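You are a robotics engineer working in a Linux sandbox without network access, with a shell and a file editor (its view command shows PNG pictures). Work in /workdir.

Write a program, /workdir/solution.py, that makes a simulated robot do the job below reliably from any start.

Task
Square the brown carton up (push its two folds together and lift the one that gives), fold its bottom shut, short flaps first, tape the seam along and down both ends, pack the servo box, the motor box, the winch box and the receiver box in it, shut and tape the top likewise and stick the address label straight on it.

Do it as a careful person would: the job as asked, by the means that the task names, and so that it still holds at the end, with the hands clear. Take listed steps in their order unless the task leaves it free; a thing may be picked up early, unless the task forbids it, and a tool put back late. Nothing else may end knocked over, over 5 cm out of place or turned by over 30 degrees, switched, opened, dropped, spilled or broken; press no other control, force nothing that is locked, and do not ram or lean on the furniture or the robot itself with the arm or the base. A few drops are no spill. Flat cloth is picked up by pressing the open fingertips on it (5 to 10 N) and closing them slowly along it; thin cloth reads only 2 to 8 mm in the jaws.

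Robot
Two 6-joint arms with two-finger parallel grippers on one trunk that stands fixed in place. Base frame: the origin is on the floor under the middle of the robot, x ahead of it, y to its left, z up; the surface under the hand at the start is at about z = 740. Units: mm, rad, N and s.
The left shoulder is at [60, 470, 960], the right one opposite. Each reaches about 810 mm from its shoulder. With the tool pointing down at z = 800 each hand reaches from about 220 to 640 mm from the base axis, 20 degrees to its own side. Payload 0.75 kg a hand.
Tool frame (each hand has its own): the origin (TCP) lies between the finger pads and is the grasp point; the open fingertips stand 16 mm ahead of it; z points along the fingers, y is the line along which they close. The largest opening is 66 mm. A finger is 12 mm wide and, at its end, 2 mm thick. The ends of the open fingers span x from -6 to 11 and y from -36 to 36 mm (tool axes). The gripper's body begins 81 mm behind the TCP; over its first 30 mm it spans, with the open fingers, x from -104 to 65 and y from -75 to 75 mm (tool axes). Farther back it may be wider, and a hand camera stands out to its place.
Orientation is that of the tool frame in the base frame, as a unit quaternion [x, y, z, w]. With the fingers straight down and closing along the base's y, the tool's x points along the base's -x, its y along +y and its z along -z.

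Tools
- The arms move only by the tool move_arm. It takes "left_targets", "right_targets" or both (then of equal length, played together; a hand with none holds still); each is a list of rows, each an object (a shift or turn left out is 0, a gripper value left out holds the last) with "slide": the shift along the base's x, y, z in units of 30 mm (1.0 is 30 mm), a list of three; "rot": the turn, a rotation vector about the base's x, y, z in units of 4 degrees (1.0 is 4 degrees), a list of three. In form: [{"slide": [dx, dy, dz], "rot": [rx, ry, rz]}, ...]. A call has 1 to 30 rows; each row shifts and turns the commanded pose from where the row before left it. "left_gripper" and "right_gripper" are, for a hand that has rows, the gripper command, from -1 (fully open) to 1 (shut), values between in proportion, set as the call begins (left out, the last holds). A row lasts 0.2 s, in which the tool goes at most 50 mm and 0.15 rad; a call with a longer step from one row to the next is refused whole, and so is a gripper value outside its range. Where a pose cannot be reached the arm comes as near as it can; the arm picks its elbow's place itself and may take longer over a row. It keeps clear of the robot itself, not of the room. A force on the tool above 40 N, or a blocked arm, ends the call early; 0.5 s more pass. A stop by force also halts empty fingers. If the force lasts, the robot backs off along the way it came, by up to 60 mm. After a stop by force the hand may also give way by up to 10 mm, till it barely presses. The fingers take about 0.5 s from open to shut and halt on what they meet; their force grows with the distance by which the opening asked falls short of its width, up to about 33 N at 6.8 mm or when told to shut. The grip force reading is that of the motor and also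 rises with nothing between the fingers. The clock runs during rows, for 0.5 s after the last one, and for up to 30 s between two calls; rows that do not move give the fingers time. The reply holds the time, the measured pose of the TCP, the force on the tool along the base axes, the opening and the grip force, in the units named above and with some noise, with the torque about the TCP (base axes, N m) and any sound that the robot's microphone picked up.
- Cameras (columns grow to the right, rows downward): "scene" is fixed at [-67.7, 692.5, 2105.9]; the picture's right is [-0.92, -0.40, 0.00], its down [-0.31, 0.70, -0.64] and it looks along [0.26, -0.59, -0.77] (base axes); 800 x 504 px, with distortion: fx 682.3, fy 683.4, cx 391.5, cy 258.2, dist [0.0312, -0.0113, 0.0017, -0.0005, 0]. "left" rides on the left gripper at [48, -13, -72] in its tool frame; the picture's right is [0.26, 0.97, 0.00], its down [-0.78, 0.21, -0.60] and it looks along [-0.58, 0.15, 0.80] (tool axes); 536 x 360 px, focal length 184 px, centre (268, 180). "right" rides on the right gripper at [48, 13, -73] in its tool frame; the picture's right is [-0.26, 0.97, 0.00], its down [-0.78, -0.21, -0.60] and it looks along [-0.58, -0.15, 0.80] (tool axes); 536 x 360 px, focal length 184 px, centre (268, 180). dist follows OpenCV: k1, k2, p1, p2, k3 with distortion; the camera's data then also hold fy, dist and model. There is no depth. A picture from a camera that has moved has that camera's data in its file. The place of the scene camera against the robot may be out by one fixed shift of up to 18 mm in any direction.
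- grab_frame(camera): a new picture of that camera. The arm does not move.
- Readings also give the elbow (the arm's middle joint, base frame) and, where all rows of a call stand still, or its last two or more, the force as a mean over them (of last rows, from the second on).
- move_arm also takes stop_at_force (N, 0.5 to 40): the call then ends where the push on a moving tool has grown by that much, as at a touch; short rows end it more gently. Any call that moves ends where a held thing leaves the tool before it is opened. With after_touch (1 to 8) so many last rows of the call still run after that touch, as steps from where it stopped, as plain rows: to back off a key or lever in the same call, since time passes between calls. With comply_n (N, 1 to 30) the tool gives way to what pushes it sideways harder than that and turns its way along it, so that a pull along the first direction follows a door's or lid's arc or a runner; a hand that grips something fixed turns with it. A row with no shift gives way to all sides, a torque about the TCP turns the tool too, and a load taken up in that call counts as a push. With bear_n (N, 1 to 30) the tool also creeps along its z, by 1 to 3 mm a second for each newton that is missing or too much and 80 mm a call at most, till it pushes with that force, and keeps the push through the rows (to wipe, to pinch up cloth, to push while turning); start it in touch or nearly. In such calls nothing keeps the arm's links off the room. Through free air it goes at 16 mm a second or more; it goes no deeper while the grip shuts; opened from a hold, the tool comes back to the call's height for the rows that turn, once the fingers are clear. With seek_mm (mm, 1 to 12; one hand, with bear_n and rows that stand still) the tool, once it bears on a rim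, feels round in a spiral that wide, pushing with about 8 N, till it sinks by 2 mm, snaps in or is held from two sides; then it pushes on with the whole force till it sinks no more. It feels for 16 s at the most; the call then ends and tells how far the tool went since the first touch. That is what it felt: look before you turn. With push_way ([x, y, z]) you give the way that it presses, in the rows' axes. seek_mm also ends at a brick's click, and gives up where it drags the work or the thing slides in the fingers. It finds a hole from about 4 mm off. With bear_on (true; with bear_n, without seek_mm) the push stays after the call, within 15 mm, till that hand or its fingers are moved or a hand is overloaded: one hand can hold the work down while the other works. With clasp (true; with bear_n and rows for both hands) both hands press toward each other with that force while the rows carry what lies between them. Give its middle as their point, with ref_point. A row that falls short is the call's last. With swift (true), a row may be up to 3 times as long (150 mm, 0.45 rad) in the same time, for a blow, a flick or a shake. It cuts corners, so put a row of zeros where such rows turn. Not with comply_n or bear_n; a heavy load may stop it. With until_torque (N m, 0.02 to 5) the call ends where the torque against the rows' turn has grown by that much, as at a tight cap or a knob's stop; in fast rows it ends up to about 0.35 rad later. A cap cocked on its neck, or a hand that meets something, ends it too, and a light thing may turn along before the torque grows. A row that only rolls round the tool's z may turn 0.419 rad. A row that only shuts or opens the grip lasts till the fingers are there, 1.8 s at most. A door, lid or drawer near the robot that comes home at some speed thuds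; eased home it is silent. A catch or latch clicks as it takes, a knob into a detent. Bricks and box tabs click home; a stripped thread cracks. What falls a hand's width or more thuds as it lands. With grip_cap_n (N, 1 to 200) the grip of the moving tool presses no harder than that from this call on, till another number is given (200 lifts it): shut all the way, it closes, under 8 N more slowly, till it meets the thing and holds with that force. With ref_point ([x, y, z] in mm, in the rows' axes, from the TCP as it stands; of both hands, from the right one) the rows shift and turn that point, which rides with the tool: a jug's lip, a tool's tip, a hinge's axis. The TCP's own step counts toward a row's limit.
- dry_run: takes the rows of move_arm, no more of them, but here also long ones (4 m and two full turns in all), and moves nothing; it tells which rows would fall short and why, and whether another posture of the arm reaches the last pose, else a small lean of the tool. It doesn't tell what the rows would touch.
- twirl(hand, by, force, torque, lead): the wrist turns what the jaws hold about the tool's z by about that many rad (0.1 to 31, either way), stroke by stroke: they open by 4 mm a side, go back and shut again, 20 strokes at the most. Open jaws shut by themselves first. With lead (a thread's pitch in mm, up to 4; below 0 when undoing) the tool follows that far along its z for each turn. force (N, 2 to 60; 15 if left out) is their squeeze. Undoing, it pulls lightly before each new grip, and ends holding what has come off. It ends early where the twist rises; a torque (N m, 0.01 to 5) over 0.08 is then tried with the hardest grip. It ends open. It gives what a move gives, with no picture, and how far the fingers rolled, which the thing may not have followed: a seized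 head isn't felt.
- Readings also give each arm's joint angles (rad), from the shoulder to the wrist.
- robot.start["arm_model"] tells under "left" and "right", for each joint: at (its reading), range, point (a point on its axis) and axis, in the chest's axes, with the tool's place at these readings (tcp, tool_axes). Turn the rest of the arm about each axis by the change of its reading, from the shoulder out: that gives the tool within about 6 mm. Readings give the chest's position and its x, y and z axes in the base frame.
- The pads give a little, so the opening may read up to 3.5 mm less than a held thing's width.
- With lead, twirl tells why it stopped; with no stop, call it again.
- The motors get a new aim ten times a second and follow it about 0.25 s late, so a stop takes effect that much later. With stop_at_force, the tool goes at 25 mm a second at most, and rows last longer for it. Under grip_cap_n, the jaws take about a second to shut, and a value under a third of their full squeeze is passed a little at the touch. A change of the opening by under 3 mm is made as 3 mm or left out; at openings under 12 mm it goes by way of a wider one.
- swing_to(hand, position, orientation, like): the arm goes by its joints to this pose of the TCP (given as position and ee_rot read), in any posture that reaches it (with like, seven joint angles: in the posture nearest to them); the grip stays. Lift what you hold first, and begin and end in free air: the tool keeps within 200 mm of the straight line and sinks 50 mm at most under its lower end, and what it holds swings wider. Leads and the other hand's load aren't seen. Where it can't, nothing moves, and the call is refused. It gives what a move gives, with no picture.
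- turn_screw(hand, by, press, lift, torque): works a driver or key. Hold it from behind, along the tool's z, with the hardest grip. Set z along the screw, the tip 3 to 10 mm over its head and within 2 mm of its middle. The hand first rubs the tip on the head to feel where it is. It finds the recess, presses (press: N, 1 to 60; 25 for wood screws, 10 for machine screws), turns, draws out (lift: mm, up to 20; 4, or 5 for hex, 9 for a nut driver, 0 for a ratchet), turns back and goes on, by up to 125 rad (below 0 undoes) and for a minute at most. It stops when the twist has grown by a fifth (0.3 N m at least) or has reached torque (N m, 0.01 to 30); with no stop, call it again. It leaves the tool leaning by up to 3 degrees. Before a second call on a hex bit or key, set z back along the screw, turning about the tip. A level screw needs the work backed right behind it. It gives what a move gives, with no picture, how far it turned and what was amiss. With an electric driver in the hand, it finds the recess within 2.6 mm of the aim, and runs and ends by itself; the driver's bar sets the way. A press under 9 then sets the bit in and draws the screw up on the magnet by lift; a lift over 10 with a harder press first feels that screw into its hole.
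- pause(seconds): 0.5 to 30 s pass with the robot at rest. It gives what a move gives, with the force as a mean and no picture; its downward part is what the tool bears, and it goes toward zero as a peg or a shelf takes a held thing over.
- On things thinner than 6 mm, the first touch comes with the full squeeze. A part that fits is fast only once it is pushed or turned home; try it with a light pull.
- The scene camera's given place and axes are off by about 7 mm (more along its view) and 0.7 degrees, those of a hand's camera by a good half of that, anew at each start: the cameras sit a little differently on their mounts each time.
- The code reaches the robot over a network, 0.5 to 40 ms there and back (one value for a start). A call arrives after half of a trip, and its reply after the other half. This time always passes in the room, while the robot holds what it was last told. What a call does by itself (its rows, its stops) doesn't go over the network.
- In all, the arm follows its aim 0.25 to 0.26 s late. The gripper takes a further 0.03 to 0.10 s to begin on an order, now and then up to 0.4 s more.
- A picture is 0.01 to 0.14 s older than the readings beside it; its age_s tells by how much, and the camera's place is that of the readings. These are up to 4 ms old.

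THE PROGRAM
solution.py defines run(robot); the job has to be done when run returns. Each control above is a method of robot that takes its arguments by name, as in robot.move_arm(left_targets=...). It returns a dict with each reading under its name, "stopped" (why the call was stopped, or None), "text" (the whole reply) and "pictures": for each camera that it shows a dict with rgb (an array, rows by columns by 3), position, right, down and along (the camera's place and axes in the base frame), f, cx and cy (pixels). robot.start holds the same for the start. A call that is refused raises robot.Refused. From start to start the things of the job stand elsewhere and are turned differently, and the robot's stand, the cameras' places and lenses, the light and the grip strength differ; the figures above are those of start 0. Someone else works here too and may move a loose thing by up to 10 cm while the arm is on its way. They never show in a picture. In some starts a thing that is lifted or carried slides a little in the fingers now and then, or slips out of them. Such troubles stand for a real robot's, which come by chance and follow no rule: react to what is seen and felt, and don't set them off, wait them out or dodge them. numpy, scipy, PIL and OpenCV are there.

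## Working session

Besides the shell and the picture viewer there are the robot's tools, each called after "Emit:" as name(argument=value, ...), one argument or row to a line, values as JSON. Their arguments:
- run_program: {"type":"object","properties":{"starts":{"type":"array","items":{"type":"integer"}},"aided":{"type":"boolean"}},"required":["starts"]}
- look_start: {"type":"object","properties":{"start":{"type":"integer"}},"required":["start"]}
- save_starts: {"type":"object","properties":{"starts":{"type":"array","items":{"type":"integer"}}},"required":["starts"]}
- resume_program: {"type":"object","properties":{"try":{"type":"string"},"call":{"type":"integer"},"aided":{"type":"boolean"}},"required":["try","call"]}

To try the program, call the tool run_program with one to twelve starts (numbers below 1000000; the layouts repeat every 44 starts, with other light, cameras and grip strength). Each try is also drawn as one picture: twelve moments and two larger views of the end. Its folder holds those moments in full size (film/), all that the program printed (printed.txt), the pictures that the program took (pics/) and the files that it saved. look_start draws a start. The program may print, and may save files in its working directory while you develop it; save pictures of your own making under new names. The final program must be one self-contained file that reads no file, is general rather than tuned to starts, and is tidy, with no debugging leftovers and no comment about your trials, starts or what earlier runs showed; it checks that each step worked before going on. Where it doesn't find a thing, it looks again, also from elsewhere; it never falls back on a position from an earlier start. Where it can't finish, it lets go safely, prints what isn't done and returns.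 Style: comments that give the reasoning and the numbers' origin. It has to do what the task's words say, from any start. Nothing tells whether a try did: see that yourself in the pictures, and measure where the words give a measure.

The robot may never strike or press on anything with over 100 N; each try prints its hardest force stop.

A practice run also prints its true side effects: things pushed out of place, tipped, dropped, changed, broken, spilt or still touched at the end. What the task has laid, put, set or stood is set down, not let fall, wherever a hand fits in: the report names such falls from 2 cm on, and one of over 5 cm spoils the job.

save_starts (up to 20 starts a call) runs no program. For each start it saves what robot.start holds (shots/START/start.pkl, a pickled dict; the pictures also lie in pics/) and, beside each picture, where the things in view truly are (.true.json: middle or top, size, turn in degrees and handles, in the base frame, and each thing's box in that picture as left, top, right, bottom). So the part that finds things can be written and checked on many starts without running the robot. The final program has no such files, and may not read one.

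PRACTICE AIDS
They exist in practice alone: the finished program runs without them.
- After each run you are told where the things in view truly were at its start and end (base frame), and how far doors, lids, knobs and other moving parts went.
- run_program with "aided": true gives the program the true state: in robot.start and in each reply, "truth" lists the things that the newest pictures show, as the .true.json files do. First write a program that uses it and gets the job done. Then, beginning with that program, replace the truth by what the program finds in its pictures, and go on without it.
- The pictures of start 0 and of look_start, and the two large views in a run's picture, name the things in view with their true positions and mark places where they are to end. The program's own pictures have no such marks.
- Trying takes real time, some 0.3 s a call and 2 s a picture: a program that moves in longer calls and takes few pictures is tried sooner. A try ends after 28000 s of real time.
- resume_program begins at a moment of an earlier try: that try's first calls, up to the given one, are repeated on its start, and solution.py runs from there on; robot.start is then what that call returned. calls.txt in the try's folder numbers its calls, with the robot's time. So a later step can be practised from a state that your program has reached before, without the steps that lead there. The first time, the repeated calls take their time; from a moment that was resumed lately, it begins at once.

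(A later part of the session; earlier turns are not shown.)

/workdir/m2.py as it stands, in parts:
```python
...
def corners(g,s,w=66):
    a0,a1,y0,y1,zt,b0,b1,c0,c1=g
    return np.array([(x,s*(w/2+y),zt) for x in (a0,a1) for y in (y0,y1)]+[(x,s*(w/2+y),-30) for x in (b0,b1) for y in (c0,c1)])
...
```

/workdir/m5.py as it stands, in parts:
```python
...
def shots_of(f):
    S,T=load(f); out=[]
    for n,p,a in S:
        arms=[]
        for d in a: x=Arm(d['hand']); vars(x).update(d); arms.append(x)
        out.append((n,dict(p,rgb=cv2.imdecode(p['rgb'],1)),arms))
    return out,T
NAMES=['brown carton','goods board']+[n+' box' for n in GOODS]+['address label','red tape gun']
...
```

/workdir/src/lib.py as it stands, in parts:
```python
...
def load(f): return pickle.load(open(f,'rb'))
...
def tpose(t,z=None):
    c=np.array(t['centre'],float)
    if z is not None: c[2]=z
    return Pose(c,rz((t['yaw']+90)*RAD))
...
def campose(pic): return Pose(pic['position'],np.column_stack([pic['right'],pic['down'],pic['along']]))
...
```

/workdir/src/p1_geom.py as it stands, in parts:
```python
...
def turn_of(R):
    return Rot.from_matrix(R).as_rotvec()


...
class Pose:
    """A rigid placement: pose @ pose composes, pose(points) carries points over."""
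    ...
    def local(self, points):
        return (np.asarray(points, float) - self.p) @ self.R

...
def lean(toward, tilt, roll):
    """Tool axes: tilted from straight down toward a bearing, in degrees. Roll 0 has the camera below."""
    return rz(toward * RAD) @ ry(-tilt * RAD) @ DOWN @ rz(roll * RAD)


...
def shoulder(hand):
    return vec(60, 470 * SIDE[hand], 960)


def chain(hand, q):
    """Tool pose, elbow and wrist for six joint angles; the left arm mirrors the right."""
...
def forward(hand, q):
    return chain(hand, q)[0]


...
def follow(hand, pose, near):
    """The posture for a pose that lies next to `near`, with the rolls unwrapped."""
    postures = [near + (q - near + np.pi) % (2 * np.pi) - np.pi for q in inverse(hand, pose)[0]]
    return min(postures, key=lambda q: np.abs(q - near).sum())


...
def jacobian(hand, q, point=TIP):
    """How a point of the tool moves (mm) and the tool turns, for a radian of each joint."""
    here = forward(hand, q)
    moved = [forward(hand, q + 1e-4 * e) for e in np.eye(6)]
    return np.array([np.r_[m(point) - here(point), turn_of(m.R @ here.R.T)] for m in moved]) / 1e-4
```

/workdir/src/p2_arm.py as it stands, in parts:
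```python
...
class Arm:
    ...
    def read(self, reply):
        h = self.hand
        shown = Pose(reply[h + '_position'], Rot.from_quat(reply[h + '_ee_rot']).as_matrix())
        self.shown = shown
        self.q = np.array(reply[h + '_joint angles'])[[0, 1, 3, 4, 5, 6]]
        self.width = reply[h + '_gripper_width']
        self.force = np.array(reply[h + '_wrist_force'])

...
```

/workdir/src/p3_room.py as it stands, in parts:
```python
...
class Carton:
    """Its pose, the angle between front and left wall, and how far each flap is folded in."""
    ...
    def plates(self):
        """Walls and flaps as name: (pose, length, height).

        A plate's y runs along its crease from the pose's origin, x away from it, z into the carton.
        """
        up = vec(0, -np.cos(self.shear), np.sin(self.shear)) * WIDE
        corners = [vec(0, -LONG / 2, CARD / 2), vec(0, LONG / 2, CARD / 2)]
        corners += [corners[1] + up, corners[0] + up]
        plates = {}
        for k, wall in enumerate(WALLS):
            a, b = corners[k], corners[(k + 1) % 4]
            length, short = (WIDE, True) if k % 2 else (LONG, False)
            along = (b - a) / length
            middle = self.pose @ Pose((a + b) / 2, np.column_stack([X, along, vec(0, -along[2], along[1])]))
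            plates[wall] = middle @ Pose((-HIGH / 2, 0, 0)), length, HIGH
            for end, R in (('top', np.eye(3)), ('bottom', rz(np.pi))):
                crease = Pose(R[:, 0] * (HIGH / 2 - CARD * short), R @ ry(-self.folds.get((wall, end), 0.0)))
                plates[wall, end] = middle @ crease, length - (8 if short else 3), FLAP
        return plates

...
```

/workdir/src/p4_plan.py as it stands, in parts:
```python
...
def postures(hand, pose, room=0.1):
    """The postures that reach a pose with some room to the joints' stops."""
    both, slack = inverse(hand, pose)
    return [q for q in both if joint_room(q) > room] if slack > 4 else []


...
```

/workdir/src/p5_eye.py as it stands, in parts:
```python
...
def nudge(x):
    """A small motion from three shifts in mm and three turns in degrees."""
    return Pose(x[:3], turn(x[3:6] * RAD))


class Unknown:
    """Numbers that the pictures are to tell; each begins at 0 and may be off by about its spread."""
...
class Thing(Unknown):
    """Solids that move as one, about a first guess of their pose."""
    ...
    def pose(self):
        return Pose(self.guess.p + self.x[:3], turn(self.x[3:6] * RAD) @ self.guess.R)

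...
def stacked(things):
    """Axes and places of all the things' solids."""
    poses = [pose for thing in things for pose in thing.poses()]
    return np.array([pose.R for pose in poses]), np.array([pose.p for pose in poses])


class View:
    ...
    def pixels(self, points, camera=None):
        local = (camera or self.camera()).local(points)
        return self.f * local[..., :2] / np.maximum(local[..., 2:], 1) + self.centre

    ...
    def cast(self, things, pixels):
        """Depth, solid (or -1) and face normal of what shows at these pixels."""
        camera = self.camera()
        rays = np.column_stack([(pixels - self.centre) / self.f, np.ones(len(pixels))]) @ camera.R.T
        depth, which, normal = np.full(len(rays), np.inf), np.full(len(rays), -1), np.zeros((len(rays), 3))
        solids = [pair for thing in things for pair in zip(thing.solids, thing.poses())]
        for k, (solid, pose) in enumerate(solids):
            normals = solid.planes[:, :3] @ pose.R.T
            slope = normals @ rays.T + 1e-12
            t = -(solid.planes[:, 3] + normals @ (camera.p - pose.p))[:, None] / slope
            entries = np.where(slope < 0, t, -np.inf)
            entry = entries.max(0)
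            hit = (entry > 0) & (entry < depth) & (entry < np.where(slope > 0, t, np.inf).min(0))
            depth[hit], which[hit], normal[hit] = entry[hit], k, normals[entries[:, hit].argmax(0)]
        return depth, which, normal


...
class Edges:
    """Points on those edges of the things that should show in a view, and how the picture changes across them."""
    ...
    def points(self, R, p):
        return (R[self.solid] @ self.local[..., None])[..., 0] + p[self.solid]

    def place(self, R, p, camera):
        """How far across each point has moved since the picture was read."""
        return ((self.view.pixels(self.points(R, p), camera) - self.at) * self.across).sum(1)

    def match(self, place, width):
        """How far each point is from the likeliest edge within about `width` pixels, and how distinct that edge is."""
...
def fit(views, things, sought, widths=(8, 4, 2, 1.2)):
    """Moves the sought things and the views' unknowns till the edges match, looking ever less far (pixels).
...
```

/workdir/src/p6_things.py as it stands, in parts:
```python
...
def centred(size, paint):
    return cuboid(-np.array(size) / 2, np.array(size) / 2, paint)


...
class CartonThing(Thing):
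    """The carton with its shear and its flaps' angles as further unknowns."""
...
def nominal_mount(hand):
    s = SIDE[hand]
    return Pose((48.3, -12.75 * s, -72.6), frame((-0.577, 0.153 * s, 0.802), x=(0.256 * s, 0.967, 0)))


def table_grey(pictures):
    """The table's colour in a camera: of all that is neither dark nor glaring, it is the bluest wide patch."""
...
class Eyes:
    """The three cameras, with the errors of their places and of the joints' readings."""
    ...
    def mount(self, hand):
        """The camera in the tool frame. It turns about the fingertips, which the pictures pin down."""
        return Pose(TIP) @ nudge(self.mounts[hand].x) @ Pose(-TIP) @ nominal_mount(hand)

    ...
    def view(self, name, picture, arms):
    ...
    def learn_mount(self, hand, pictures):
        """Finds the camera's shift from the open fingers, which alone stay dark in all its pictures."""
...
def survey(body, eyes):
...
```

```bash
cd /workdir; cat > m6.py <<'E'
import sys,glob; sys.path.insert(0,'src'); from lib import *
from m5 import shots_of,NAMES
acc={}; ST=[]
for f in sorted(glob.glob('runs/089_*/survey.pkl')):
    shots,T=shots_of(f); eyes=Eyes(None); off,mo,sc,eyes.grey,TT=load(f[:-10]+'cal.pkl')
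    for h in SIDE: eyes.offsets[h].x[:]=off[h]; eyes.mounts[h].x[:]=mo[h]; eyes.mounts[h].spread=vec(0,0,0,.25,.25,.25)
    eyes.scene.x[:]=sc; V=[eyes.view(*s) for s in shots]; sp=vec(.4,.4,0,0,0,.3)
    t=T['red tape gun']; z=lambda n,z:Pose(vec(*T[n]['centre'][:2],z),tpose(T[n]).R)
    th=[CartonThing(Carton(z('brown carton',740),2.5*RAD),sp,1),Thing([centred(BOARD,'wood')],z('goods board',744.5),sp)]+[Thing([centred(*BOXES[n])],tpose(T[n+' box']),sp) for n in GOODS]+[Thing(FEEDER,tpose(T['address label']),sp),Thing(GUN,Pose(t['centre'],rz(t['yaw']*RAD)),ON_TABLE*8)]
    fit(V,th,th,(8,4,2,1.2)); R,p=stacked(th); solids=[s for t in th for s in t.solids]
    ST.append(np.r_[th[-1].pose.R.T@th[-1].x[:3],th[-1].x[5],th[0].x[6]+2.5,np.array([v.unknowns[0].x for v in V if v.f<200]).std(0),np.concatenate([eyes.mounts[h].x[3:] for h in SIDE])])
    for v in V:
        e=Edges(v,th,th,5); miss,trust=e.match(np.zeros(len(e.at)),2.5); W=e.points(R,p); cam=v.camera()
        for k in np.flatnonzero((trust>.3)&~e.plain):
            s=solids[e.solid[k]]; mid=s.corners.mean(0); half=np.abs(s.corners-mid).max(0); u=(e.local[k]-mid)/half
            key=tuple((np.sign(u)*(abs(u)>.999)).astype(int).tolist()) if len(s.corners)==8 else (0,0,int(np.sign(u[2])*(abs(u[2])>.99)))
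            out=np.sign((e.at[k]-v.pixels(R[e.solid[k]]@mid+p[e.solid[k]],cam))@e.across[k])
            acc.setdefault((e.solid[k],key),[]).append((miss[k]*out*e.depth[k]/v.f,miss[k]*out))
names=[str(n) for n in Carton(Pose()).plates()]+['board',*GOODS,'label','feeder','roll','hub','handle']
last=None
for (k,key),a in sorted(acc.items()):
    if len(a)<150: continue
    if k!=last: print('\n'+names[k],end=': '); last=k
    print(''.join('-0+'[x+1] for x in key),'%.1f(%d)'%(np.median(a,0)[0],len(a)//100),end=' ')
np.set_printoptions(precision=2); print(); print(np.mean(ST,0)); print(np.std(ST,0))
E
time python3 m6.py
```

```text
front: 0+- -0.2(7) 0++ 1.0(11) 
('front', 'top'): 0+- -2.5(4) 0++ -0.5(9) +0- -0.4(2) +0+ 0.2(13) 
('front', 'bottom'): 0-- -2.7(4) 0-+ -0.9(8) +0- -0.2(14) +0+ 0.4(18) 
left: 0-- 0.9(11) 0-+ -0.1(7) 
('left', 'top'): 0-- 1.4(4) +0- 1.5(12) 
('left', 'bottom'): 0+- 1.3(3) +0- 1.3(4) 
back: 0+- -0.2(8) 
('back', 'top'): 0+- -1.0(6) +0- 0.4(24) +0+ -0.0(1) 
('back', 'bottom'): 0-- -0.8(6) +0- 0.5(17) +0+ 0.2(11) 
right: 0-+ -0.1(8) 
('right', 'top'): 0-+ 0.7(4) 
('right', 'bottom'): 0++ 0.9(4) 
board: -0- -0.8(9) -0+ -0.1(10) 0-- -0.5(13) 0-+ -0.4(12) 0+- -0.5(5) 0++ -0.2(9) +0- -1.0(4) +0+ -0.3(19) 
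servo: -0+ -0.2(3) 0-- -0.3(1) 0-+ -0.2(2) 0+- -0.5(1) 0++ -0.4(3) +0- -1.3(2) +0+ -0.2(5) 
motor: -0- -0.4(1) -0+ -0.5(3) -+0 -0.8(1) 0-- -0.3(3) 0-+ -0.3(3) 0+- -1.1(2) 0++ -0.1(3) +-0 -1.3(2) +0- -2.3(1) +0+ -0.1(6) 
winch: -0- -1.0(2) -0+ -0.9(3) 0-- -0.5(2) 0-+ -0.7(3) 0+- -0.4(1) 0++ -0.7(4) +-0 -1.5(2) +0- -0.9(1) +0+ -0.3(6) 
receiver: -0+ -0.7(2) 0-- -1.0(2) 0-+ -0.5(3) 0+- -0.8(2) 0++ -0.3(3) +0+ -0.1(6) 
label: -0- 0.1(9) -0+ 0.3(9) 0-- 0.6(13) 0-+ 0.5(13) 0+- 0.4(12) 0++ 0.3(13) +0- 1.2(6) +0+ 1.0(6) 
feeder: -0- -0.4(2) 0-- -0.1(4) 0-+ -1.4(6) 0+- -0.8(5) 0++ -1.5(5) +-0 -1.2(3) +0+ -0.9(9) ++0 -0.7(2) 
roll: 00- -1.6(9) 000 -1.2(7) 00+ -0.3(13) 
hub: 00+ -0.6(13) 
handle: 0-+ -0.6(6) 0+- -0.7(7) 
[-2.95  2.33  0.    0.56  3.06  0.68  0.65  0.56  0.08  0.08  0.07 -0.06  0.11 -0.   -0.12 -0.1  -0.  ]
[1.46 2.6  0.   0.55 0.44 0.15 0.22 0.13 0.04 0.01 0.02 0.27 0.26 0.03 0.23 0.27 0.04]
real	0m22.594s
user	0m37.764s
sys	0m0.264s
```

```bash
cd /workdir; sed -i 's/length - (8 if short else 3), FLAP/length - 5, FLAP/' src/p3_room.py; cat > m7.py <<'E'
import sys,glob; sys.path.insert(0,'src'); from lib import *
from m5 import shots_of,NAMES
rng=np.random.default_rng(0); Q={}
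for h in SIDE:
    Q[h]=[]
    while len(Q[h])<150:
        P=Pose((rng.uniform(300,560),rng.uniform(-200,250) if h=='left' else rng.uniform(-550,50),rng.uniform(750,950)),lean(rng.uniform(-180,180),rng.uniform(0,70),rng.uniform(0,360)))
        Q[h]+=[q for q in postures(h,P) if q[4]>0 or rng.random()<.3]
OF={}
for f in sorted(glob.glob('runs/089_*/survey.pkl')):
    shots,T=shots_of(f); eyes=Eyes(None); off,mo,sc,eyes.grey,TT=load(f[:-10]+'cal.pkl'); st=int(f.split('start')[1].split('/')[0])
    for h in SIDE: eyes.offsets[h].x[:]=off[h]; eyes.mounts[h].x[:]=mo[h]; eyes.mounts[h].spread=vec(0,0,0,.25,.25,.25)
    eyes.scene.x[:]=sc; V=[eyes.view(*s) for s in shots]
    t=T['red tape gun']; z=lambda n,z:Pose(vec(*T[n]['centre'][:2],z),tpose(T[n]).R)
    def mk(sp): return [CartonThing(Carton(z('brown carton',740),3*RAD),sp,1),Thing([centred(BOARD,'wood')],z('goods board',744.5),sp)]+[Thing([centred(*BOXES[n])],tpose(T[n+' box']),sp) for n in GOODS]+[Thing(FEEDER,tpose(T['address label']),sp),Thing(GUN,Pose(t['centre'],rz(t['yaw']*RAD)),ON_TABLE*15)]
    th=mk(vec(.4,.4,0,0,0,.3)); fit(V,th,th,(8,4,2,1.2)); true={h:eyes.offsets[h].x.copy() for h in SIDE}; C0=th[0].pose; OF[st]=true
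    for t_ in th: t_.spread[:6]=ON_TABLE*20
    fit(V,th,th,(2,1.2,1.2)); G=th[0].pose@C0.inv(); s=f'{st} {I(th[0].x[:2])}'
    for h in SIDE:
        E=np.array([forward(h,q+eyes.offsets[h].x*RAD)(TIP)-G(forward(h,q+true[h]*RAD)(TIP)) for q in Q[h]])
        s+=f' {h} rms {np.sqrt((E**2).mean(0))} max {np.linalg.norm(E,axis=1).max():.1f} off {true[h]}'
    print(s)
pickle.dump(OF,open('offs.pkl','wb'))
E
time python3 m7.py
```

```text
0 [5,-3] left rms [1.2 1.7 0.6] max 3.3 off [-0.8 -0.8  0.3  1.7  1.1  1.9] right rms [2.5 1.  0.5] max 4.7 off [-0.3 -0.3  0.8  0.6 -1.   2.5]
10 [12,2] left rms [3.4 1.8 0.6] max 5.8 off [-0.7 -0.8  1.1  3.  -2.2  0. ] right rms [6.3 4.7 1.9] max 12.1 off [-0.3 -1.   1.1  2.5 -2.3  0.5]
11 [-5,-2] left rms [0.3 0.2 0.3] max 0.8 off [ 0.5 -0.1  0.6 -1.3 -0.9  2. ] right rms [2.2 1.5 0.5] max 4.6 off [-0.1  0.1 -0.2 -0.5  1.  -3.1]
18 [10,6] left rms [0.4 0.4 0.5] max 1.0 off [-1.7  0.  -0.5  3.4  2.6 -0.9] right rms [5.1 3.  2.1] max 9.9 off [-0.6 -1.1  1.2  2.3 -2.1 -2.7]
19 [-3,-6] left rms [1.6 1.1 0.9] max 3.7 off [-0.3 -1.   1.1  1.4 -1.5  0.4] right rms [2.5 2.1 1. ] max 5.1 off [-2.   0.2 -0.3  3.   2.5  3.1]
2 [-7,-1] left rms [0.4 1.1 0.3] max 1.9 off [ 1.   0.3 -0.4 -3.   0.5 -1.2] right rms [3.2 2.  1. ] max 6.5 off [ 0.2  0.3 -0.4 -2.1  1.5 -1.6]
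3 [1,-2] left rms [2.  0.7 1.2] max 3.8 off [ 0.8 -0.9  0.9 -1.8 -1.5 -2. ] right rms [0.4 0.6 0.2] max 1.4 off [-0.4  0.1  0.1  0.9 -0.   2.9]
4 [2,-4] left rms [2.1 1.5 0.9] max 4.1 off [-0.7 -0.9  0.8  2.8 -1.3  1.5] right rms [0.8 0.6 0.2] max 1.7 off [-0.1 -0.7  0.7 -0.7  0.  -3.7]
6 [5,5] left rms [0.5 0.2 0.5] max 1.5 off [ 1.6  0.3  0.  -4.3 -0.9 -0.7] right rms [2.8 2.3 0.9] max 6.3 off [ 1.2 -0.5  0.6 -1.9 -2.1  1.9]
7 [-5,3] left rms [3.2 1.5 1.3] max 6.0 off [-0.6  1.  -1.   1.5  2.   2.4] right rms [1.4 0.8 0.3] max 2.8 off [ 1.1  0.9 -1.1 -3.1  1.1  2.9]
8 [1,-2] left rms [0.8 0.4 0.7] max 2.1 off [-1.  -0.6  0.6  2.9 -0.4  3.8] right rms [0.7 0.5 0.1] max 1.5 off [-0.1  0.2 -0.1 -0.1  0.4 -0.5]
9 [3,5] left rms [1.1 0.5 0.8] max 2.5 off [ 1.2  1.1 -1.4 -3.   1.   2. ] right rms [1.3 1.9 0.7] max 4.5 off [ 0.6 -0.5  0.9 -0.7 -2.1 -1.4]
real	0m39.669s
user	1m9.628s
sys	0m0.322s
```

```bash
cd /workdir; cat > m8.py <<'E'
import sys,glob; sys.path.insert(0,'src'); from lib import *
from m5 import shots_of,NAMES
OF=load('offs.pkl'); D=[]
def data(st,shots,T,eyes):
    V=[eyes.view(*s) for s in shots if s[0]!='scene']; S=[s for s in shots if s[0]!='scene']
    z=lambda n,z:Pose(vec(*T[n]['centre'][:2],z),tpose(T[n]).R); sp=vec(.4,.4,0,0,0,.3)
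    th=[CartonThing(Carton(z('brown carton',740),3*RAD),sp,1),Thing([centred(BOARD,'wood')],z('goods board',744.5),sp)]+[Thing([centred(*BOXES[n])],tpose(T[n+' box']),sp) for n in GOODS]+[Thing(FEEDER,tpose(T['address label']),sp)]
    fit(V,th,th,(8,4,2))
    for v in V: v.unknowns[0].spread[:]=[4]*3+[.6]*3
    fit(V,th,th,(3,2,1.2,1.2)); R,p=stacked(th); prev={h:PARKED[h] for h in SIDE}
    for v,(h,pic,arms) in zip(V,S):
        q=[a.q for a in arms if a.hand==h][0]; e=Edges(v,th,th,4); miss,trust=e.match(np.zeros(len(e.at)),1.2); cam=v.camera()
        J=np.array([e.place(R,p,cam@eyes.mount(h).inv()@nudge(LITTLE*k)@eyes.mount(h)) for k in np.eye(6)])/LITTLE
        N=J*(trust/(1.7+(1.5*v.f/e.depth)**2)/2)@J.T
        E=forward(h,q).inv()@cam@eyes.mount(h).inv()@Pose(TIP)@nudge(np.r_[0,0,0,eyes.mounts[h].x[3:]])@Pose(-TIP)
        G=(forward(h,q)@nominal_mount(h)).inv()@campose(pic)
        D.append(dict(st=st,h=h,q=q,prev=prev[h],E=E,N=N,G=np.r_[G.p,turn_of(G.R)/RAD])); prev[h]=q
for f in sorted(glob.glob('runs/089_*/survey.pkl')):
    shots,T=shots_of(f); eyes=Eyes(None); off,mo,sc,eyes.grey,TT=load(f[:-10]+'cal.pkl'); st=int(f.split('start')[1].split('/')[0])
    for h in SIDE: eyes.offsets[h].x[:]=OF[st][h]; eyes.mounts[h].x[:]=mo[h]; eyes.mounts[h].spread=vec(0,0,0,.25,.25,.25)
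    data(st,shots,T,eyes)
for st in (1,5):
    run=f'runs/006_start{st}'; T=load(run+'/T0.pkl'); shots=[]; eyes=Eyes(None)
    for h in SIDE:
        for f in sorted(glob.glob(run+f'/c_{h}_*.pkl')):
            r=load(f); arms=[Arm(k) for k in SIDE]; [a.read(r[2]) for a in arms]; shots.append((h,r[0],arms))
        P=[s[1] for s in shots if s[0]==h]; eyes.grey[h]=table_grey(P); eyes.learn_mount(h,P); eyes.offsets[h].x[:]=OFFS[st][h]
    data(st,shots,T,eyes)
for d in D: d['E']=(d['E'].p,d['E'].R)
pickle.dump(D,open('poses.pkl','wb'))
np.set_printoptions(precision=2)
for h in SIDE: G=np.array([d['G'] for d in D if d['h']==h]); print(G.mean(0),G.std(0))
E
time python3 m8.py
cat > m9.py <<'E'
import sys,glob; sys.path.insert(0,'src'); from lib import *
from scipy.optimize import least_squares
D=load('poses.pkl'); np.set_printoptions(precision=2)
def torques(h,q):
    def U(q):
        T,E,W=chain(h,q); S=shoulder(h); return 9.81*(.8*(S+E)[2]/2+.7*(E+W)[2]/2+.7*T([-8,0,-100])[2])/1000
    return -np.array([U(q+1e-4*e)-U(q) for e in np.eye(6)])/1e-4
keys=sorted({(d['st'],d['h']) for d in D})
for d in D:
    d['tau']=torques(d['h'],d['q']); d['k']=keys.index((d['st'],d['h'])); d['M']=forward(d['h'],d['q'])@Pose(*d['E'])
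    d['L']=np.linalg.cholesky(np.linalg.inv(np.linalg.inv(d['N']+1e-3*np.eye(6))+np.diag(vec(.4,.4,.4,.05,.05,.05)**2))).T
def run(name,feat,pri,glob_pri=None,show=False):
    # linear model about the best constant offsets
    n=len(pri); G=0 if glob_pri is None else len(glob_pri); A=[];y=[]
    for d in D:
        h,q=d['h'],d['q']; q0=q+OF[d['k']]*RAD; P=forward(h,q0); E=P.inv()@d['M']; J=jacobian(h,q0,vec(0,0,0)); J=np.vstack([P.R.T@J[:,:3].T*RAD,P.R.T@J[:,3:].T])
        Mm=np.vstack([np.cross(np.eye(3),-TIP).T*RAD,np.eye(3)]); own,shared=feat(d,J,P)
        row=np.zeros((6,len(keys)*n+G)); row[:,d['k']*n:d['k']*n+n]=np.hstack([J,Mm]+own)
        if G: row[:,-G:]=np.hstack(shared)
        A.append(d['L']@row); y.append(d['L']@(np.r_[E.p,turn_of(E.R)/RAD]+J@OF[d['k']]))
    A=np.vstack(A); y=np.concatenate(y); Pp=1/np.r_[np.tile(pri,len(keys)),glob_pri or []]**2; w=np.ones(len(y))
    for _ in range(5): N=A.T*w@A+np.diag(Pp); x=np.linalg.solve(N,A.T@(w*y)); r=y-A@x; w=1/(1+(r/3)**2)
    ev=(9*np.log1p((r/3)**2)).sum()+x**2@Pp+np.linalg.slogdet(N)[1]-np.log(Pp).sum()
    X_=x[:len(keys)*n].reshape(-1,n); print(name,'ev %.0f rms %.2f'%(ev,r.std()),x[-G:] if G else '', '\n   mean',X_.mean(0)[9:],'std',X_.std(0)[9:] if n>9 else '')
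    if show: print(X_)
    return X_
OF=np.zeros((len(keys),6)); base=[2]*6+[.3]*3
for _ in range(2): OF=run('base',lambda d,J,P:([],[]),base)[:,:6]
run('sag',lambda d,J,P:([],[J*d['tau']]),base,[.3]*6)
run('sag own',lambda d,J,P:([(J*d['tau'])[:,1:5]],[]),base+[.1,.1,.3,.3])
run('play grav',lambda d,J,P:([],[J*np.tanh(d['tau']/.03)]),base,[.3]*6)
run('play dir',lambda d,J,P:([],[J*np.sign(d['q']-d['prev'])]),base,[.3]*6)
run('gain own',lambda d,J,P:([J*(d['q']-vec(.6,.3,1.5,0,1.2,0))],[]),base+[.2]*6)
run('tool shift own',lambda d,J,P:([np.eye(6)[:,:3]],[]),base+[1.5]*3)
run('tool shift',lambda d,J,P:([],[np.eye(6)[:,:3]*vec(1,SIDE[d['h']],1)]),base,[1.5]*3)
run('base shift own',lambda d,J,P:([np.vstack([P.R.T,np.zeros((3,3))])],[]),base+[2]*3)
run('base shift',lambda d,J,P:([],[np.vstack([P.R.T,np.zeros((3,3))])*vec(1,SIDE[d['h']],1)]),base,[2]*3)
E
python3 m9.py
```

```text
[-0.07  0.16 -0.95 -0.02 -0.   -0.02] [0.7  0.76 0.48 0.07 0.08 0.08]
[ 0.26 -0.21  0.05 -0.02 -0.02  0.08] [0.58 0.5  0.47 0.07 0.08 0.08]
base ev 5751 rms 2.45  
   mean [] std 
base ev 5772 rms 2.44  
   mean [] std 
sag ev 5766 rms 2.41 [0.   0.   0.02 0.13 0.2  0.07] 
   mean [] std 
sag own ev 5275 rms 1.95  
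   mean [0.   0.02 0.17 0.07] std [0.08 0.06 0.55 0.32]
play grav ev 5761 rms 2.42 [ 0.   -0.1   0.11  0.04  0.05 -0.  ] 
   mean [] std 
play dir ev 5726 rms 2.41 [-0.   -0.03 -0.02 -0.06 -0.03 -0.05] 
   mean [] std 
gain own ev 4981 rms 1.72  
   mean [ 0.07 -0.05 -0.05 -0.1  -0.06 -0.01] std [0.37 0.19 0.1  0.24 0.19 0.06]
tool shift own ev 5041 rms 1.80  
   mean [ 0.6   0.45 -0.52] std [1.16 0.92 3.37]
tool shift ev 5782 rms 2.42 [ 0.36 -0.02 -0.15] 
   mean [] std 
base shift own ev 4242 rms 1.54  
   mean [-0.15 -0.07 -0.38] std [3.71 3.09 2.84]
base shift ev 5770 rms 2.42 [-0.13  0.26 -0.71] 
   mean [] std 
real	0m46.580s
user	1m20.467s
sys	0m0.230s
```

```bash
cd /workdir; cat > m10.py <<'E'
import sys,glob; sys.path.insert(0,'src'); from lib import *
np.set_printoptions(precision=2)
def v6(G): return np.r_[G.p,turn_of(G.R)/RAD]
for st in (1,5):
  for h in SIDE:
    A=[];B=[];Q=[]
    for f in sorted(glob.glob(f'runs/006_start{st}/c_{h}_*.pkl')):
        r=load(f); a=Arm(h); a.read(r[2]); A.append(v6(forward(h,a.q).inv()@a.shown)); B.append(v6((a.shown@nominal_mount(h)).inv()@campose(r[0]))); Q.append(follow(h,a.shown,a.q)-a.q)
    print(st,h,'shown-fk',np.mean(A,0),np.std(A,0),'\n     cam-shown',np.mean(B,0),np.std(B,0),'\n     dq',np.mean(Q,0)/RAD,np.std(Q,0)/RAD)
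print(r[2]['right_joint angles'],r[2]['right_ee_rot'],r[2]['right_position'],r[2]['chest position'],r[2]['chest axes'])
for i in range(5):
    s=load(f'shots/{i}/start.pkl'); m=s['arm_model']['right']; print(s['chest position'],m['joints'][0] if 'joints' in m else m)
E
python3 m10.py | cut -c1-420
```

```text
1 left shown-fk [ 0.12 -0.06 -0.45  0.01 -0.05 -0.03] [0.42 0.34 0.34 0.06 0.08 0.05] 
     cam-shown [-0.06 -0.42 -0.5   0.02 -0.01  0.  ] [0.74 0.76 0.39 0.06 0.06 0.04] 
     dq [-0.01 -0.12  0.12 -0.04 -0.02  0.06] [0.04 0.06 0.09 0.08 0.09 0.09]
1 right shown-fk [-0.03 -0.08 -0.31  0.   -0.07  0.05] [0.36 0.43 0.32 0.06 0.06 0.07] 
     cam-shown [ 0.14 -0.48  0.49  0.05  0.    0.01] [0.41 0.39 0.19 0.06 0.06 0.05] 
     dq [ 0.   -0.11  0.07 -0.01  0.01  0.07] [0.05 0.05 0.07 0.11 0.07 0.11]
5 left shown-fk [ 0.18 -0.03 -0.56 -0.01 -0.06 -0.03] [0.42 0.32 0.32 0.09 0.05 0.07] 
     cam-shown [-0.21 -0.24 -0.58  0.02  0.01  0.04] [0.49 0.43 0.19 0.08 0.11 0.08] 
     dq [ 0.01 -0.14  0.11 -0.04 -0.03  0.08] [0.04 0.06 0.09 0.27 0.09 0.27]
5 right shown-fk [ 0.04 -0.   -0.12 -0.02 -0.04  0.05] [0.32 0.4  0.26 0.08 0.05 0.05] 
     cam-shown [-0.02 -0.18  0.24  0.04  0.02  0.09] [0.44 0.33 0.18 0.05 0.06 0.08] 
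     dq [-0.02 -0.08  0.08 -0.    0.01  0.04] [0.05 0.06 0.05 0.09 0.07 0.07]
[0.192, -0.539, 0.0, 2.232, -0.541, 1.068, -1.705] [0.817, -0.485, 0.31, 0.042] [344.0, -506.7, 1050.8] [-0.1, 0.1, 959.9] [[1.0, -0.0001, 0.0], [0.0001, 1.0, 0.0], [0.0, 0.0, 1.0]]
[-0.1, 0.0, 960.1] {'at': [0.20665, 0.12566, 0.0, 1.67761, -0.00157, 1.34896, 0.20333], 'range': [[-3.05433, 3.05433], [-1.81514, 1.22173], [0.0, 0.0], [0.03491, 3.10669], [-3.05433, 3.05433], [-1.8326, 2.19911], [-3.05433, 3.05433]], 'point': [[60.0, -470.0, -48.1], [60.0, -470.0, 0.0], [60.0, -470.0, 0.0], [154.6, -450.2, 290.2], [345.1, -410.2, 244.1], [440.3, -390.3, 221.1], [439.3, -390.6, 116.3]], 'axis': [[0.0
[0.1, 0.0, 960.0] {'at': [0.70686, 0.12654, 0.0, 1.50587, 0.00087, 1.51756, 0.70337], 'range': [[-3.05433, 3.05433], [-1.81514, 1.22173], [0.0, 0.0], [0.03491, 3.10669], [-3.05433, 3.05433], [-1.8326, 2.19911], [-3.05433, 3.05433]], 'point': [[60.0, -470.0, -48.1], [60.0, -470.0, 0.0], [60.0, -470.0, 0.0], [133.7, -407.0, 290.1], [285.5, -277.4, 277.7], [361.4, -212.5, 271.6], [360.7, -213.0, 166.8]], 'axis': [[0.0, 
[0.0, -0.1, 959.9] {'at': [0.70005, 0.09582, 0.0, 1.5523, 0.00035, 1.5029, 0.70005], 'range': [[-3.05433, 3.05433], [-1.81514, 1.22173], [0.0, 0.0], [0.03491, 3.10669], [-3.05433, 3.05433], [-1.8326, 2.19911], [-3.05433, 3.05433]], 'point': [[60.0, -470.0, -48.1], [60.0, -470.0, 0.0], [60.0, -470.0, 0.0], [127.3, -413.3, 292.9], [279.8, -284.8, 277.5], [356.1, -220.6, 269.8], [355.3, -221.2, 165.0]], 'axis': [[0.0, 0
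[-0.1, 0.1, 960.0] {'at': [0.92956, 0.41068, 0.0, 1.26763, 0.0007, 1.47742, 0.92747], 'range': [[-3.05433, 3.05433], [-1.81514, 1.22173], [0.0, 0.0], [0.03491, 3.10669], [-3.05433, 3.05433], [-1.8326, 2.19911], [-3.05433, 3.05433]], 'point': [[60.0, -470.0, -48.1], [60.0, -470.0, 0.0], [60.0, -470.0, 0.0], [164.3, -330.3, 251.3], [283.2, -170.9, 229.9], [342.7, -91.3, 219.1], [341.8, -92.4, 114.4]], 'axis': [[0.0, 0.
[0.0, 0.1, 960.2] {'at': [0.9074, 0.30177, 0.0, 1.37968, 0.00017, 1.47411, 0.90443], 'range': [[-3.05433, 3.05433], [-1.81514, 1.22173], [0.0, 0.0], [0.03491, 3.10669], [-3.05433, 3.05433], [-1.8326, 2.19911], [-3.05433, 3.05433]], 'point': [[60.0, -470.0, -48.1], [60.0, -470.0, 0.0], [60.0, -470.0, 0.0], [149.9, -355.0, 268.8], [272.3, -198.3, 246.7], [333.5, -120.0, 235.6], [332.6, -121.2, 130.9]], 'axis': [[0.0, 0
```

```bash
cd /workdir; python3 - <<'E'
s=open('m9.py').read()
s=s[:s.index("OF=np.zeros")]
s+='''
OF=np.zeros((len(keys),6)); base=[2]*6+[.3]*3
Z3=np.zeros((3,3))
def bs(P): return np.vstack([P.R.T,Z3])
def br(d,P): return np.vstack([P.R.T@np.cross(np.eye(3),P.p-shoulder(d['h'])).T*RAD,P.R.T])[:,:2]
for mode in (0,.5,1):
    for d in D:
        d.setdefault('q0',d['q']); m=np.mean([e['G'] for e in D if e['h']==d['h']],0); M=nominal_mount(d['h'])
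        d['q']=follow(d['h'],forward(d['h'],d['q0'])@M@nudge(mode*(d['G']-m))@M.inv(),d['q0'])
    OF=run('base',lambda d,J,P:([],[]),base)[:,:6] if mode==0 else OF
    run(f'{mode} base shift own',lambda d,J,P:([bs(P)],[]),base+[3]*3)
b=base+[3]*3
run('+rot',lambda d,J,P:([bs(P),br(d,P)],[]),b+[.2]*2)
run('+tool',lambda d,J,P:([bs(P),np.eye(6)[:,:3]],[]),b+[1]*3)
run('+sag',lambda d,J,P:([bs(P)],[J*d['tau']]),b,[.3]*6)
run('+sag own',lambda d,J,P:([bs(P),(J*d['tau'])[:,1:5]],[]),b+[.1,.1,.3,.3])
run('+playg own',lambda d,J,P:([bs(P),(J*np.tanh(d['tau']/.03))[:,3:]],[]),b+[.1]*3)
run('+play dir',lambda d,J,P:([bs(P)],[J*np.sign(d['q']-d['prev'])]),b,[.3]*6)
run('+gain own',lambda d,J,P:([bs(P),J*(d['q']-vec(.6,.3,1.5,0,1.2,0))],[]),b+[.1]*6)
X_=run('base shift own',lambda d,J,P:([bs(P)],[]),b)
for k,x in list(zip(keys,X_))[:14]:
    s=load(f'shots/{k[0]}/start.pkl'); q=np.array(s[k[1]+'_joint angles'])[[0,1,3,4,5,6]]
    print(k,x[:6],x[9:],'tcp err at start',forward(k[1],q+x[:6]*RAD).p+x[9:]-forward(k[1],q).p)
'''
open('m9b.py','w').write(s)
E
python3 m9b.py
```

```text
base ev 5751 rms 2.45  
   mean [] std 
0 base shift own ev 4169 rms 1.53  
   mean [-0.1  -0.1  -0.38] std [3.97 3.37 3.26]
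0.5 base shift own ev 4225 rms 1.55  
   mean [-0.1   0.11 -0.4 ] std [3.97 3.5  3.25]
1 base shift own ev 4401 rms 1.62  
   mean [-0.11  0.31 -0.44] std [3.99 3.65 3.25]
+rot ev 4316 rms 1.55  
   mean [-0.09  0.25 -0.23  0.08  0.05] std [3.88 3.53 3.14 0.13 0.18]
+tool ev 4004 rms 1.25  
   mean [-0.07 -0.16 -1.01  0.77  0.33 -0.68] std [3.8  2.69 2.31 0.89 0.78 1.9 ]
+sag ev 4362 rms 1.58 [ 0.   -0.    0.05  0.21  0.18  0.56] 
   mean [0.04 0.17 0.03] std [4.   3.54 3.12]
+sag own ev 4349 rms 1.47  
   mean [-0.19  0.12 -0.12 -0.02  0.03  0.14  0.14] std [4.04 3.52 3.65 0.04 0.06 0.27 0.25]
+playg own ev 4342 rms 1.51  
   mean [-0.09  0.22 -0.23  0.04  0.04  0.03] std [3.98 3.51 3.51 0.09 0.09 0.05]
+play dir ev 4247 rms 1.51 [-0.   -0.03 -0.04 -0.07 -0.07 -0.05] 
   mean [-0.09  0.29 -0.13] std [4.01 3.59 3.12]
+gain own ev 4273 rms 1.39  
   mean [-0.31  0.07 -0.35  0.03 -0.03  0.01 -0.05 -0.06 -0.04] std [4.14 3.57 3.43 0.08 0.03 0.09 0.1  0.08 0.04]
base shift own ev 4401 rms 1.62  
   mean [-0.11  0.31 -0.44] std [3.99 3.65 3.25]
(0, 'left') [-0.3   0.09 -0.78  1.87  1.12  2.26] [0.59 7.52 2.66] tcp err at start [-3.5   7.45  5.86]
(0, 'right') [-0.27 -0.61  0.63  0.64 -0.72  2.5 ] [ 1.02  0.05 -4.27] tcp err at start [ 0.32  0.26 -3.35]
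(1, 'left') [-0.91  0.1  -0.07  2.81  0.16  0.59] [0.79 3.55 1.24] tcp err at start [-1.31  2.09  1.06]
(1, 'right') [-0.69 -0.18  0.03  1.21  2.22 -2.07] [ 5.71  0.17 -1.32] tcp err at start [-0.14 -5.39 -0.02]
(2, 'left') [ 1.06  0.6  -0.38 -3.1   0.37 -1.2 ] [2.77 0.78 2.22] tcp err at start [ 4.84  1.47 -0.42]
(2, 'right') [ 0.59 -0.15  0.1  -2.01  1.61 -1.43] [ 5.73  0.   -2.36] tcp err at start [ 3.04 -6.32 -1.65]
(3, 'left') [ 0.94  0.69 -0.46 -1.69 -1.58 -1.95] [-4.7   5.96  5.55] tcp err at start [-0.1  -0.88  3.16]
(3, 'right') [-0.25 -0.44  0.31  0.96  0.09  3.1 ] [ 2.24 -0.8  -3.61] tcp err at start [ 0.19 -1.38 -1.59]
(4, 'left') [-0.65  0.2  -0.34  2.91 -1.36  1.51] [-3.67  5.73  2.05] tcp err at start [-2.38 -2.27  2.52]
(4, 'right') [ 0.22 -0.91  0.89 -0.63  0.08 -3.48] [ 1.51 -2.44 -0.68] tcp err at start [-0.82 -6.3   1.72]
(5, 'left') [ 0.27  0.4  -0.14 -1.94  0.43 -1.02] [-0.79 -1.23  1.65] tcp err at start [ 2.41  2.07 -0.95]
(5, 'right') [-0.62 -0.39 -0.05  2.14 -1.51  1.57] [-5.21 -0.81 -3.1 ] tcp err at start [-4.81  4.88 -0.13]
(6, 'left') [ 1.43  0.72  0.   -4.42 -0.93 -0.78] [-0.03 -2.9   3.62] tcp err at start [ 6.41 -1.58 -0.81]
(6, 'right') [ 0.89 -0.33 -0.17 -1.94 -1.85  1.71] [-7.04 -0.03 -3.72] tcp err at start [-3.37  5.9   0.04]
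```

```bash
cd /workdir; python3 - <<'E'
s=open('m9.py').read()
s=s[:s.index("OF=np.zeros")]
s+='''
OF=np.zeros((len(keys),6)); base=[2]*6+[.3]*3
Z3=np.zeros((3,3))
def bs(P,R=np.eye(3)): return np.vstack([P.R.T@R,Z3])
def ax(d):
    q=d['q']; m=-SIDE[d['h']]; R1=rz(m*q[0]); R2=R1@ry(q[1]); R3=R2@ry(q[2]); R4=R3@rz(m*q[3]); R5=R4@ry(q[4]); return R1,R2,R3,R4,R5
def br(d,P): return np.vstack([P.R.T@np.cross(np.eye(3),P.p-shoulder(d['h'])).T*RAD,P.R.T])[:,:2]
OF=run('base',lambda d,J,P:([],[]),base)[:,:6]
T3=np.eye(6)[:,:3]; b=base+[3]*3
run('bs',lambda d,J,P:([bs(P)],[]),b)
run('bs+tz',lambda d,J,P:([bs(P),T3[:,2:]],[]),b+[2])
run('bs+t',lambda d,J,P:([bs(P),T3],[]),b+[1,1,2])
run('bs+len',lambda d,J,P:([bs(P),T3[:,2:],bs(P,ax(d)[1])[:,2:],bs(P,ax(d)[2])[:,2:]],[]),b+[2]*3)
run('len only',lambda d,J,P:([T3[:,2:],bs(P,ax(d)[1])[:,2:],bs(P,ax(d)[2])[:,2:]],[]),base+[3]*3)
run('all links',lambda d,J,P:([bs(P),T3]+[bs(P,R) for R in ax(d)],[]),b+[1]*18)
run('all links no base',lambda d,J,P:([T3]+[bs(P,R) for R in ax(d)],[]),base+[2]*18)
run('bs+t+dir',lambda d,J,P:([bs(P),T3],[J*np.sign(d['q']-d['prev'])]),b+[1,1,2],[.1]*6)
run('bs+t+rot',lambda d,J,P:([bs(P),T3,br(d,P)],[]),b+[1,1,2,.1,.1])
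run('bs+t+sag',lambda d,J,P:([bs(P),T3],[J*d['tau']]),b+[1,1,2],[.3]*6)
run('bs+t+gain',lambda d,J,P:([bs(P),T3,J*(d['q']-vec(.6,.3,1.5,0,1.2,0))],[]),b+[1,1,2]+[.07]*6)
X_=run('bs+t',lambda d,J,P:([bs(P),T3],[]),b+[1,1,2])
for k,x in list(zip(keys,X_))[:14]:
    c=glob.glob(f'runs/089_start{k[0]}/cal.pkl'); print(k,x[9:12],x[12:],load(c[0])[1][k[1]][:3] if c else '')
'''
open('m9b.py','w').write(s)
E
python3 m9b.py
```

```text
base ev 5751 rms 2.45  
   mean [] std 
bs ev 4169 rms 1.53  
   mean [-0.1  -0.1  -0.38] std [3.97 3.37 3.26]
bs+tz ev 3964 rms 1.33  
   mean [-0.13 -0.24 -0.77 -0.51] std [3.81 2.35 2.76 2.37]
bs+t ev 3815 rms 1.19  
   mean [-0.16 -0.3  -0.8   0.51  0.28 -0.51] std [3.79 2.19 2.48 0.86 0.74 2.47]
bs+len ev 3983 rms 1.28  
   mean [-0.29 -0.23 -0.76 -0.32  0.2   0.08] std [3.98 2.63 2.71 2.16 1.3  0.81]
len only ev 4620 rms 1.65  
   mean [-0.83 -0.32 -0.25] std [4.18 2.45 2.19]
all links ev 3918 rms 1.11  
   mean [-0.21 -0.34 -0.66  0.52  0.29 -0.21  0.06 -0.1  -0.07 -0.03 -0.1  -0.06 -0.1  -0.1   0.11 -0.01 -0.    0.11  0.18 -0.   -0.21] std [3.73 2.4  2.   0.84 0.84 0.92 0.23 0.24 0.22 0.11 0.24 0.53 0.28 0.24 0.35 0.59 0.37 0.35 0.59 0.37 0.91]
all links no base ev 4215 rms 1.17  
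   mean [ 0.61  0.35 -0.47 -0.15 -0.21 -0.5  -0.11 -0.21 -0.44  0.23 -0.21  0.17 -0.09  0.03  0.17  0.52  0.03 -0.48] std [1.46 1.13 1.78 1.1  0.53 1.99 0.37 0.53 1.71 1.09 0.53 0.99 1.44 0.57 0.99 1.06 0.57 1.73]
bs+t+dir ev 3767 rms 1.14 [-0.   -0.03 -0.02 -0.04 -0.04 -0.04] 
   mean [-0.19 -0.28 -0.43  0.49  0.27 -0.32] std [3.83 2.25 2.44 0.88 0.73 2.51]
bs+t+rot ev 3763 rms 1.14  
   mean [-0.12 -0.3  -0.68  0.49  0.28 -0.5   0.02  0.03] std [3.71 2.05 2.36 0.91 0.73 2.49 0.07 0.1 ]
bs+t+sag ev 3819 rms 1.18 [ 0.   -0.01 -0.02  0.12  0.13  0.25] 
   mean [-0.29 -0.34 -0.25  0.48  0.29 -0.17] std [3.81 2.17 2.38 0.88 0.74 2.49]
bs+t+gain ev 3820 rms 1.12  
   mean [-0.22 -0.29 -0.66  0.52  0.26 -0.34  0.02 -0.01  0.   -0.02 -0.02 -0.02] std [3.75 2.21 2.32 0.8  0.73 2.48 0.03 0.02 0.04 0.05 0.03 0.04]
bs+t ev 3815 rms 1.19  
   mean [-0.16 -0.3  -0.8   0.51  0.28 -0.51] std [3.79 2.19 2.48 0.86 0.74 2.47]
(0, 'left') [ 1.55  3.93 -0.  ] [ 1.32 -0.77 -4.2 ] [ 1.99 -0.94 -0.71]
(0, 'right') [-1.4  -1.04 -2.32] [-0.99  0.91  3.28] [-3.87  4.4  -0.76]
(1, 'left') [-0.05  1.85  2.52] [-0.17  0.35 -0.37] 
(1, 'right') [ 6.28  1.25 -0.45] [-1.3  -0.65 -1.13] 
(2, 'left') [ 1.64 -1.95  0.77] [ 1.19  0.12 -0.66] [-0.49  0.94 -2.  ]
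(2, 'right') [ 6.11 -0.1  -1.42] [0.2  0.91 0.72] [-2.26 -0.38  0.66]
(3, 'left') [-3.14  1.01  1.61] [ 1.68 -0.71 -3.14] [ 2.16  1.33 -1.64]
(3, 'right') [ 0.5  -0.6  -2.48] [0.69 0.1  1.32] [-0.09  0.98  1.38]
(4, 'left') [-3.11  2.94  0.18] [ 0.68  0.29 -1.36] [-0.94 -0.64  1.19]
(4, 'right') [ 2.75 -0.65 -2.89] [ 1.65  0.87 -3.74] [ 3.18 -1.36 -1.05]
(5, 'left') [ 0.28 -3.98  0.29] [ 0.7   0.64 -1.73] 
(5, 'right') [-5.87 -1.97 -2.81] [-0.8   0.55  0.36] 
(6, 'left') [-0.16 -2.96  3.1 ] [ 0.51 -0.2   0.14] [-1.47  1.65  0.61]
(6, 'right') [-6.64  0.05 -4.56] [ 0.7  -0.02 -1.11] [ 7.04 -2.43 -0.15]
```

```bash
cd /workdir; sed -i 's|np.ones(len(pixels))\]) @ camera.R.T|np.ones(len(pixels))]) @ np.linalg.inv(camera.R)|' src/p5_eye.py; cat > m11.py <<'E'
import sys,glob; sys.path.insert(0,'src'); from lib import *
from m5 import shots_of,NAMES
np.set_printoptions(precision=2)
for f in sorted(glob.glob('runs/089_*/survey.pkl'))[:8]:
    shots,T=shots_of(f); eyes=Eyes(None); off,mo,sc,eyes.grey,TT=load(f[:-10]+'cal.pkl'); st=int(f.split('start')[1].split('/')[0])
    for h in SIDE: eyes.offsets[h].x[:]=off[h]; eyes.mounts[h].x[:]=mo[h]; eyes.mounts[h].spread=vec(0,0,0,.25,.25,.25)
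    eyes.scene.x[:]=sc; V=[eyes.view(*s) for s in shots]; L={n:Unknown([2,1,1,1]) for n in ('scene',*SIDE)}
    t=T['red tape gun']; z=lambda n,z:Pose(vec(*T[n]['centre'][:2],z),tpose(T[n]).R); sp=vec(.4,.4,0,0,0,.3)
    th=[CartonThing(Carton(z('brown carton',740),3*RAD),sp,1),Thing([centred(BOARD,'wood')],z('goods board',744.5),sp)]+[Thing([centred(*BOXES[n])],tpose(T[n+' box']),sp) for n in GOODS]+[Thing(FEEDER,tpose(T['address label']),sp),Thing(GUN,Pose(t['centre'],rz(t['yaw']*RAD)),ON_TABLE*15)]
    fit(V,th,th,(8,4,2))
    for v,s in zip(V,shots):
        l=L[s[0]]; v.unknowns.append(l)
        if s[0]!='scene': v.unknowns[0].spread[:]=[8]*3+[1]*3
        def cam(c=v.camera,l=l):
            P=c(); P.k=l.x.copy(); return P
        def pixels(points,camera=None,v=v):
            c=camera or v.camera(); lo=c.local(points); u=lo[...,:2]/np.maximum(lo[...,2:],1)
            return v.f*u*(1+c.k[0]/100+c.k[3]/100*np.minimum((u*u).sum(-1,keepdims=True),4))+v.centre+c.k[1:3]
        v.camera=cam; v.pixels=pixels
    fit(V,th,th,(3,2,1.2,1.2)); print(st,*[f'{n} {l.x}' for n,l in L.items()],eyes.scene.x)
E
python3 m11.py
```

```text
0 scene [-0.58 -0.06  0.03  0.01] left [-1.48 -0.25  0.09  0.14] right [ 0.2  -0.14 -0.19 -0.05] [2.03 1.03 0.18 0.24 0.37 0.25]
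10 scene [-0.38  0.1  -0.09 -0.06] left [-0.12 -0.09 -0.42 -0.25] right [-2.35 -0.11 -0.52 -0.21] [-13.15  -4.2    0.04  -0.26  -0.26  -0.26]
11 scene [-0.44  0.07 -0.2  -0.2 ] left [ 0.14 -0.35 -0.18 -0.23] right [ 0.49 -0.11  0.58 -0.68] [ 4.34 -5.76 -0.13 -0.92 -0.51 -0.28]
18 scene [-0.12  0.03 -0.02 -0.86] left [ 0.1  -0.13 -0.45 -0.37] right [-2.57 -0.11 -0.22 -0.27] [  2.54 -15.4    1.15  -0.37  -0.02   0.18]
19 scene [-0.52 -0.07 -0.08 -0.09] left [-0.64  0.13 -0.18 -0.45] right [ 0.18  0.24 -0.02 -0.01] [ 5.79 -0.83 -3.92 -0.46 -0.19 -0.39]
2 scene [-0.75  0.01 -0.09 -0.15] left [ 0.1  -0.09 -0.19 -0.1 ] right [ 0.02 -0.59  0.24  0.08] [13.82  4.01 -0.78 -0.23 -0.09  0.18]
3 scene [-0.54 -0.11 -0.21 -0.04] left [-0.57 -0.36  0.04 -0.25] right [-0.09 -0.26  0.17 -0.31] [ 4.34  3.9   6.67 -0.12  0.4   0.03]
4 scene [-0.52 -0.1  -0.04 -0.13] left [-0.28 -0.4   0.26 -0.41] right [-0.85 -0.09  0.25 -0.58] [-4.11  0.47  1.42 -0.05  0.32  0.75]
```

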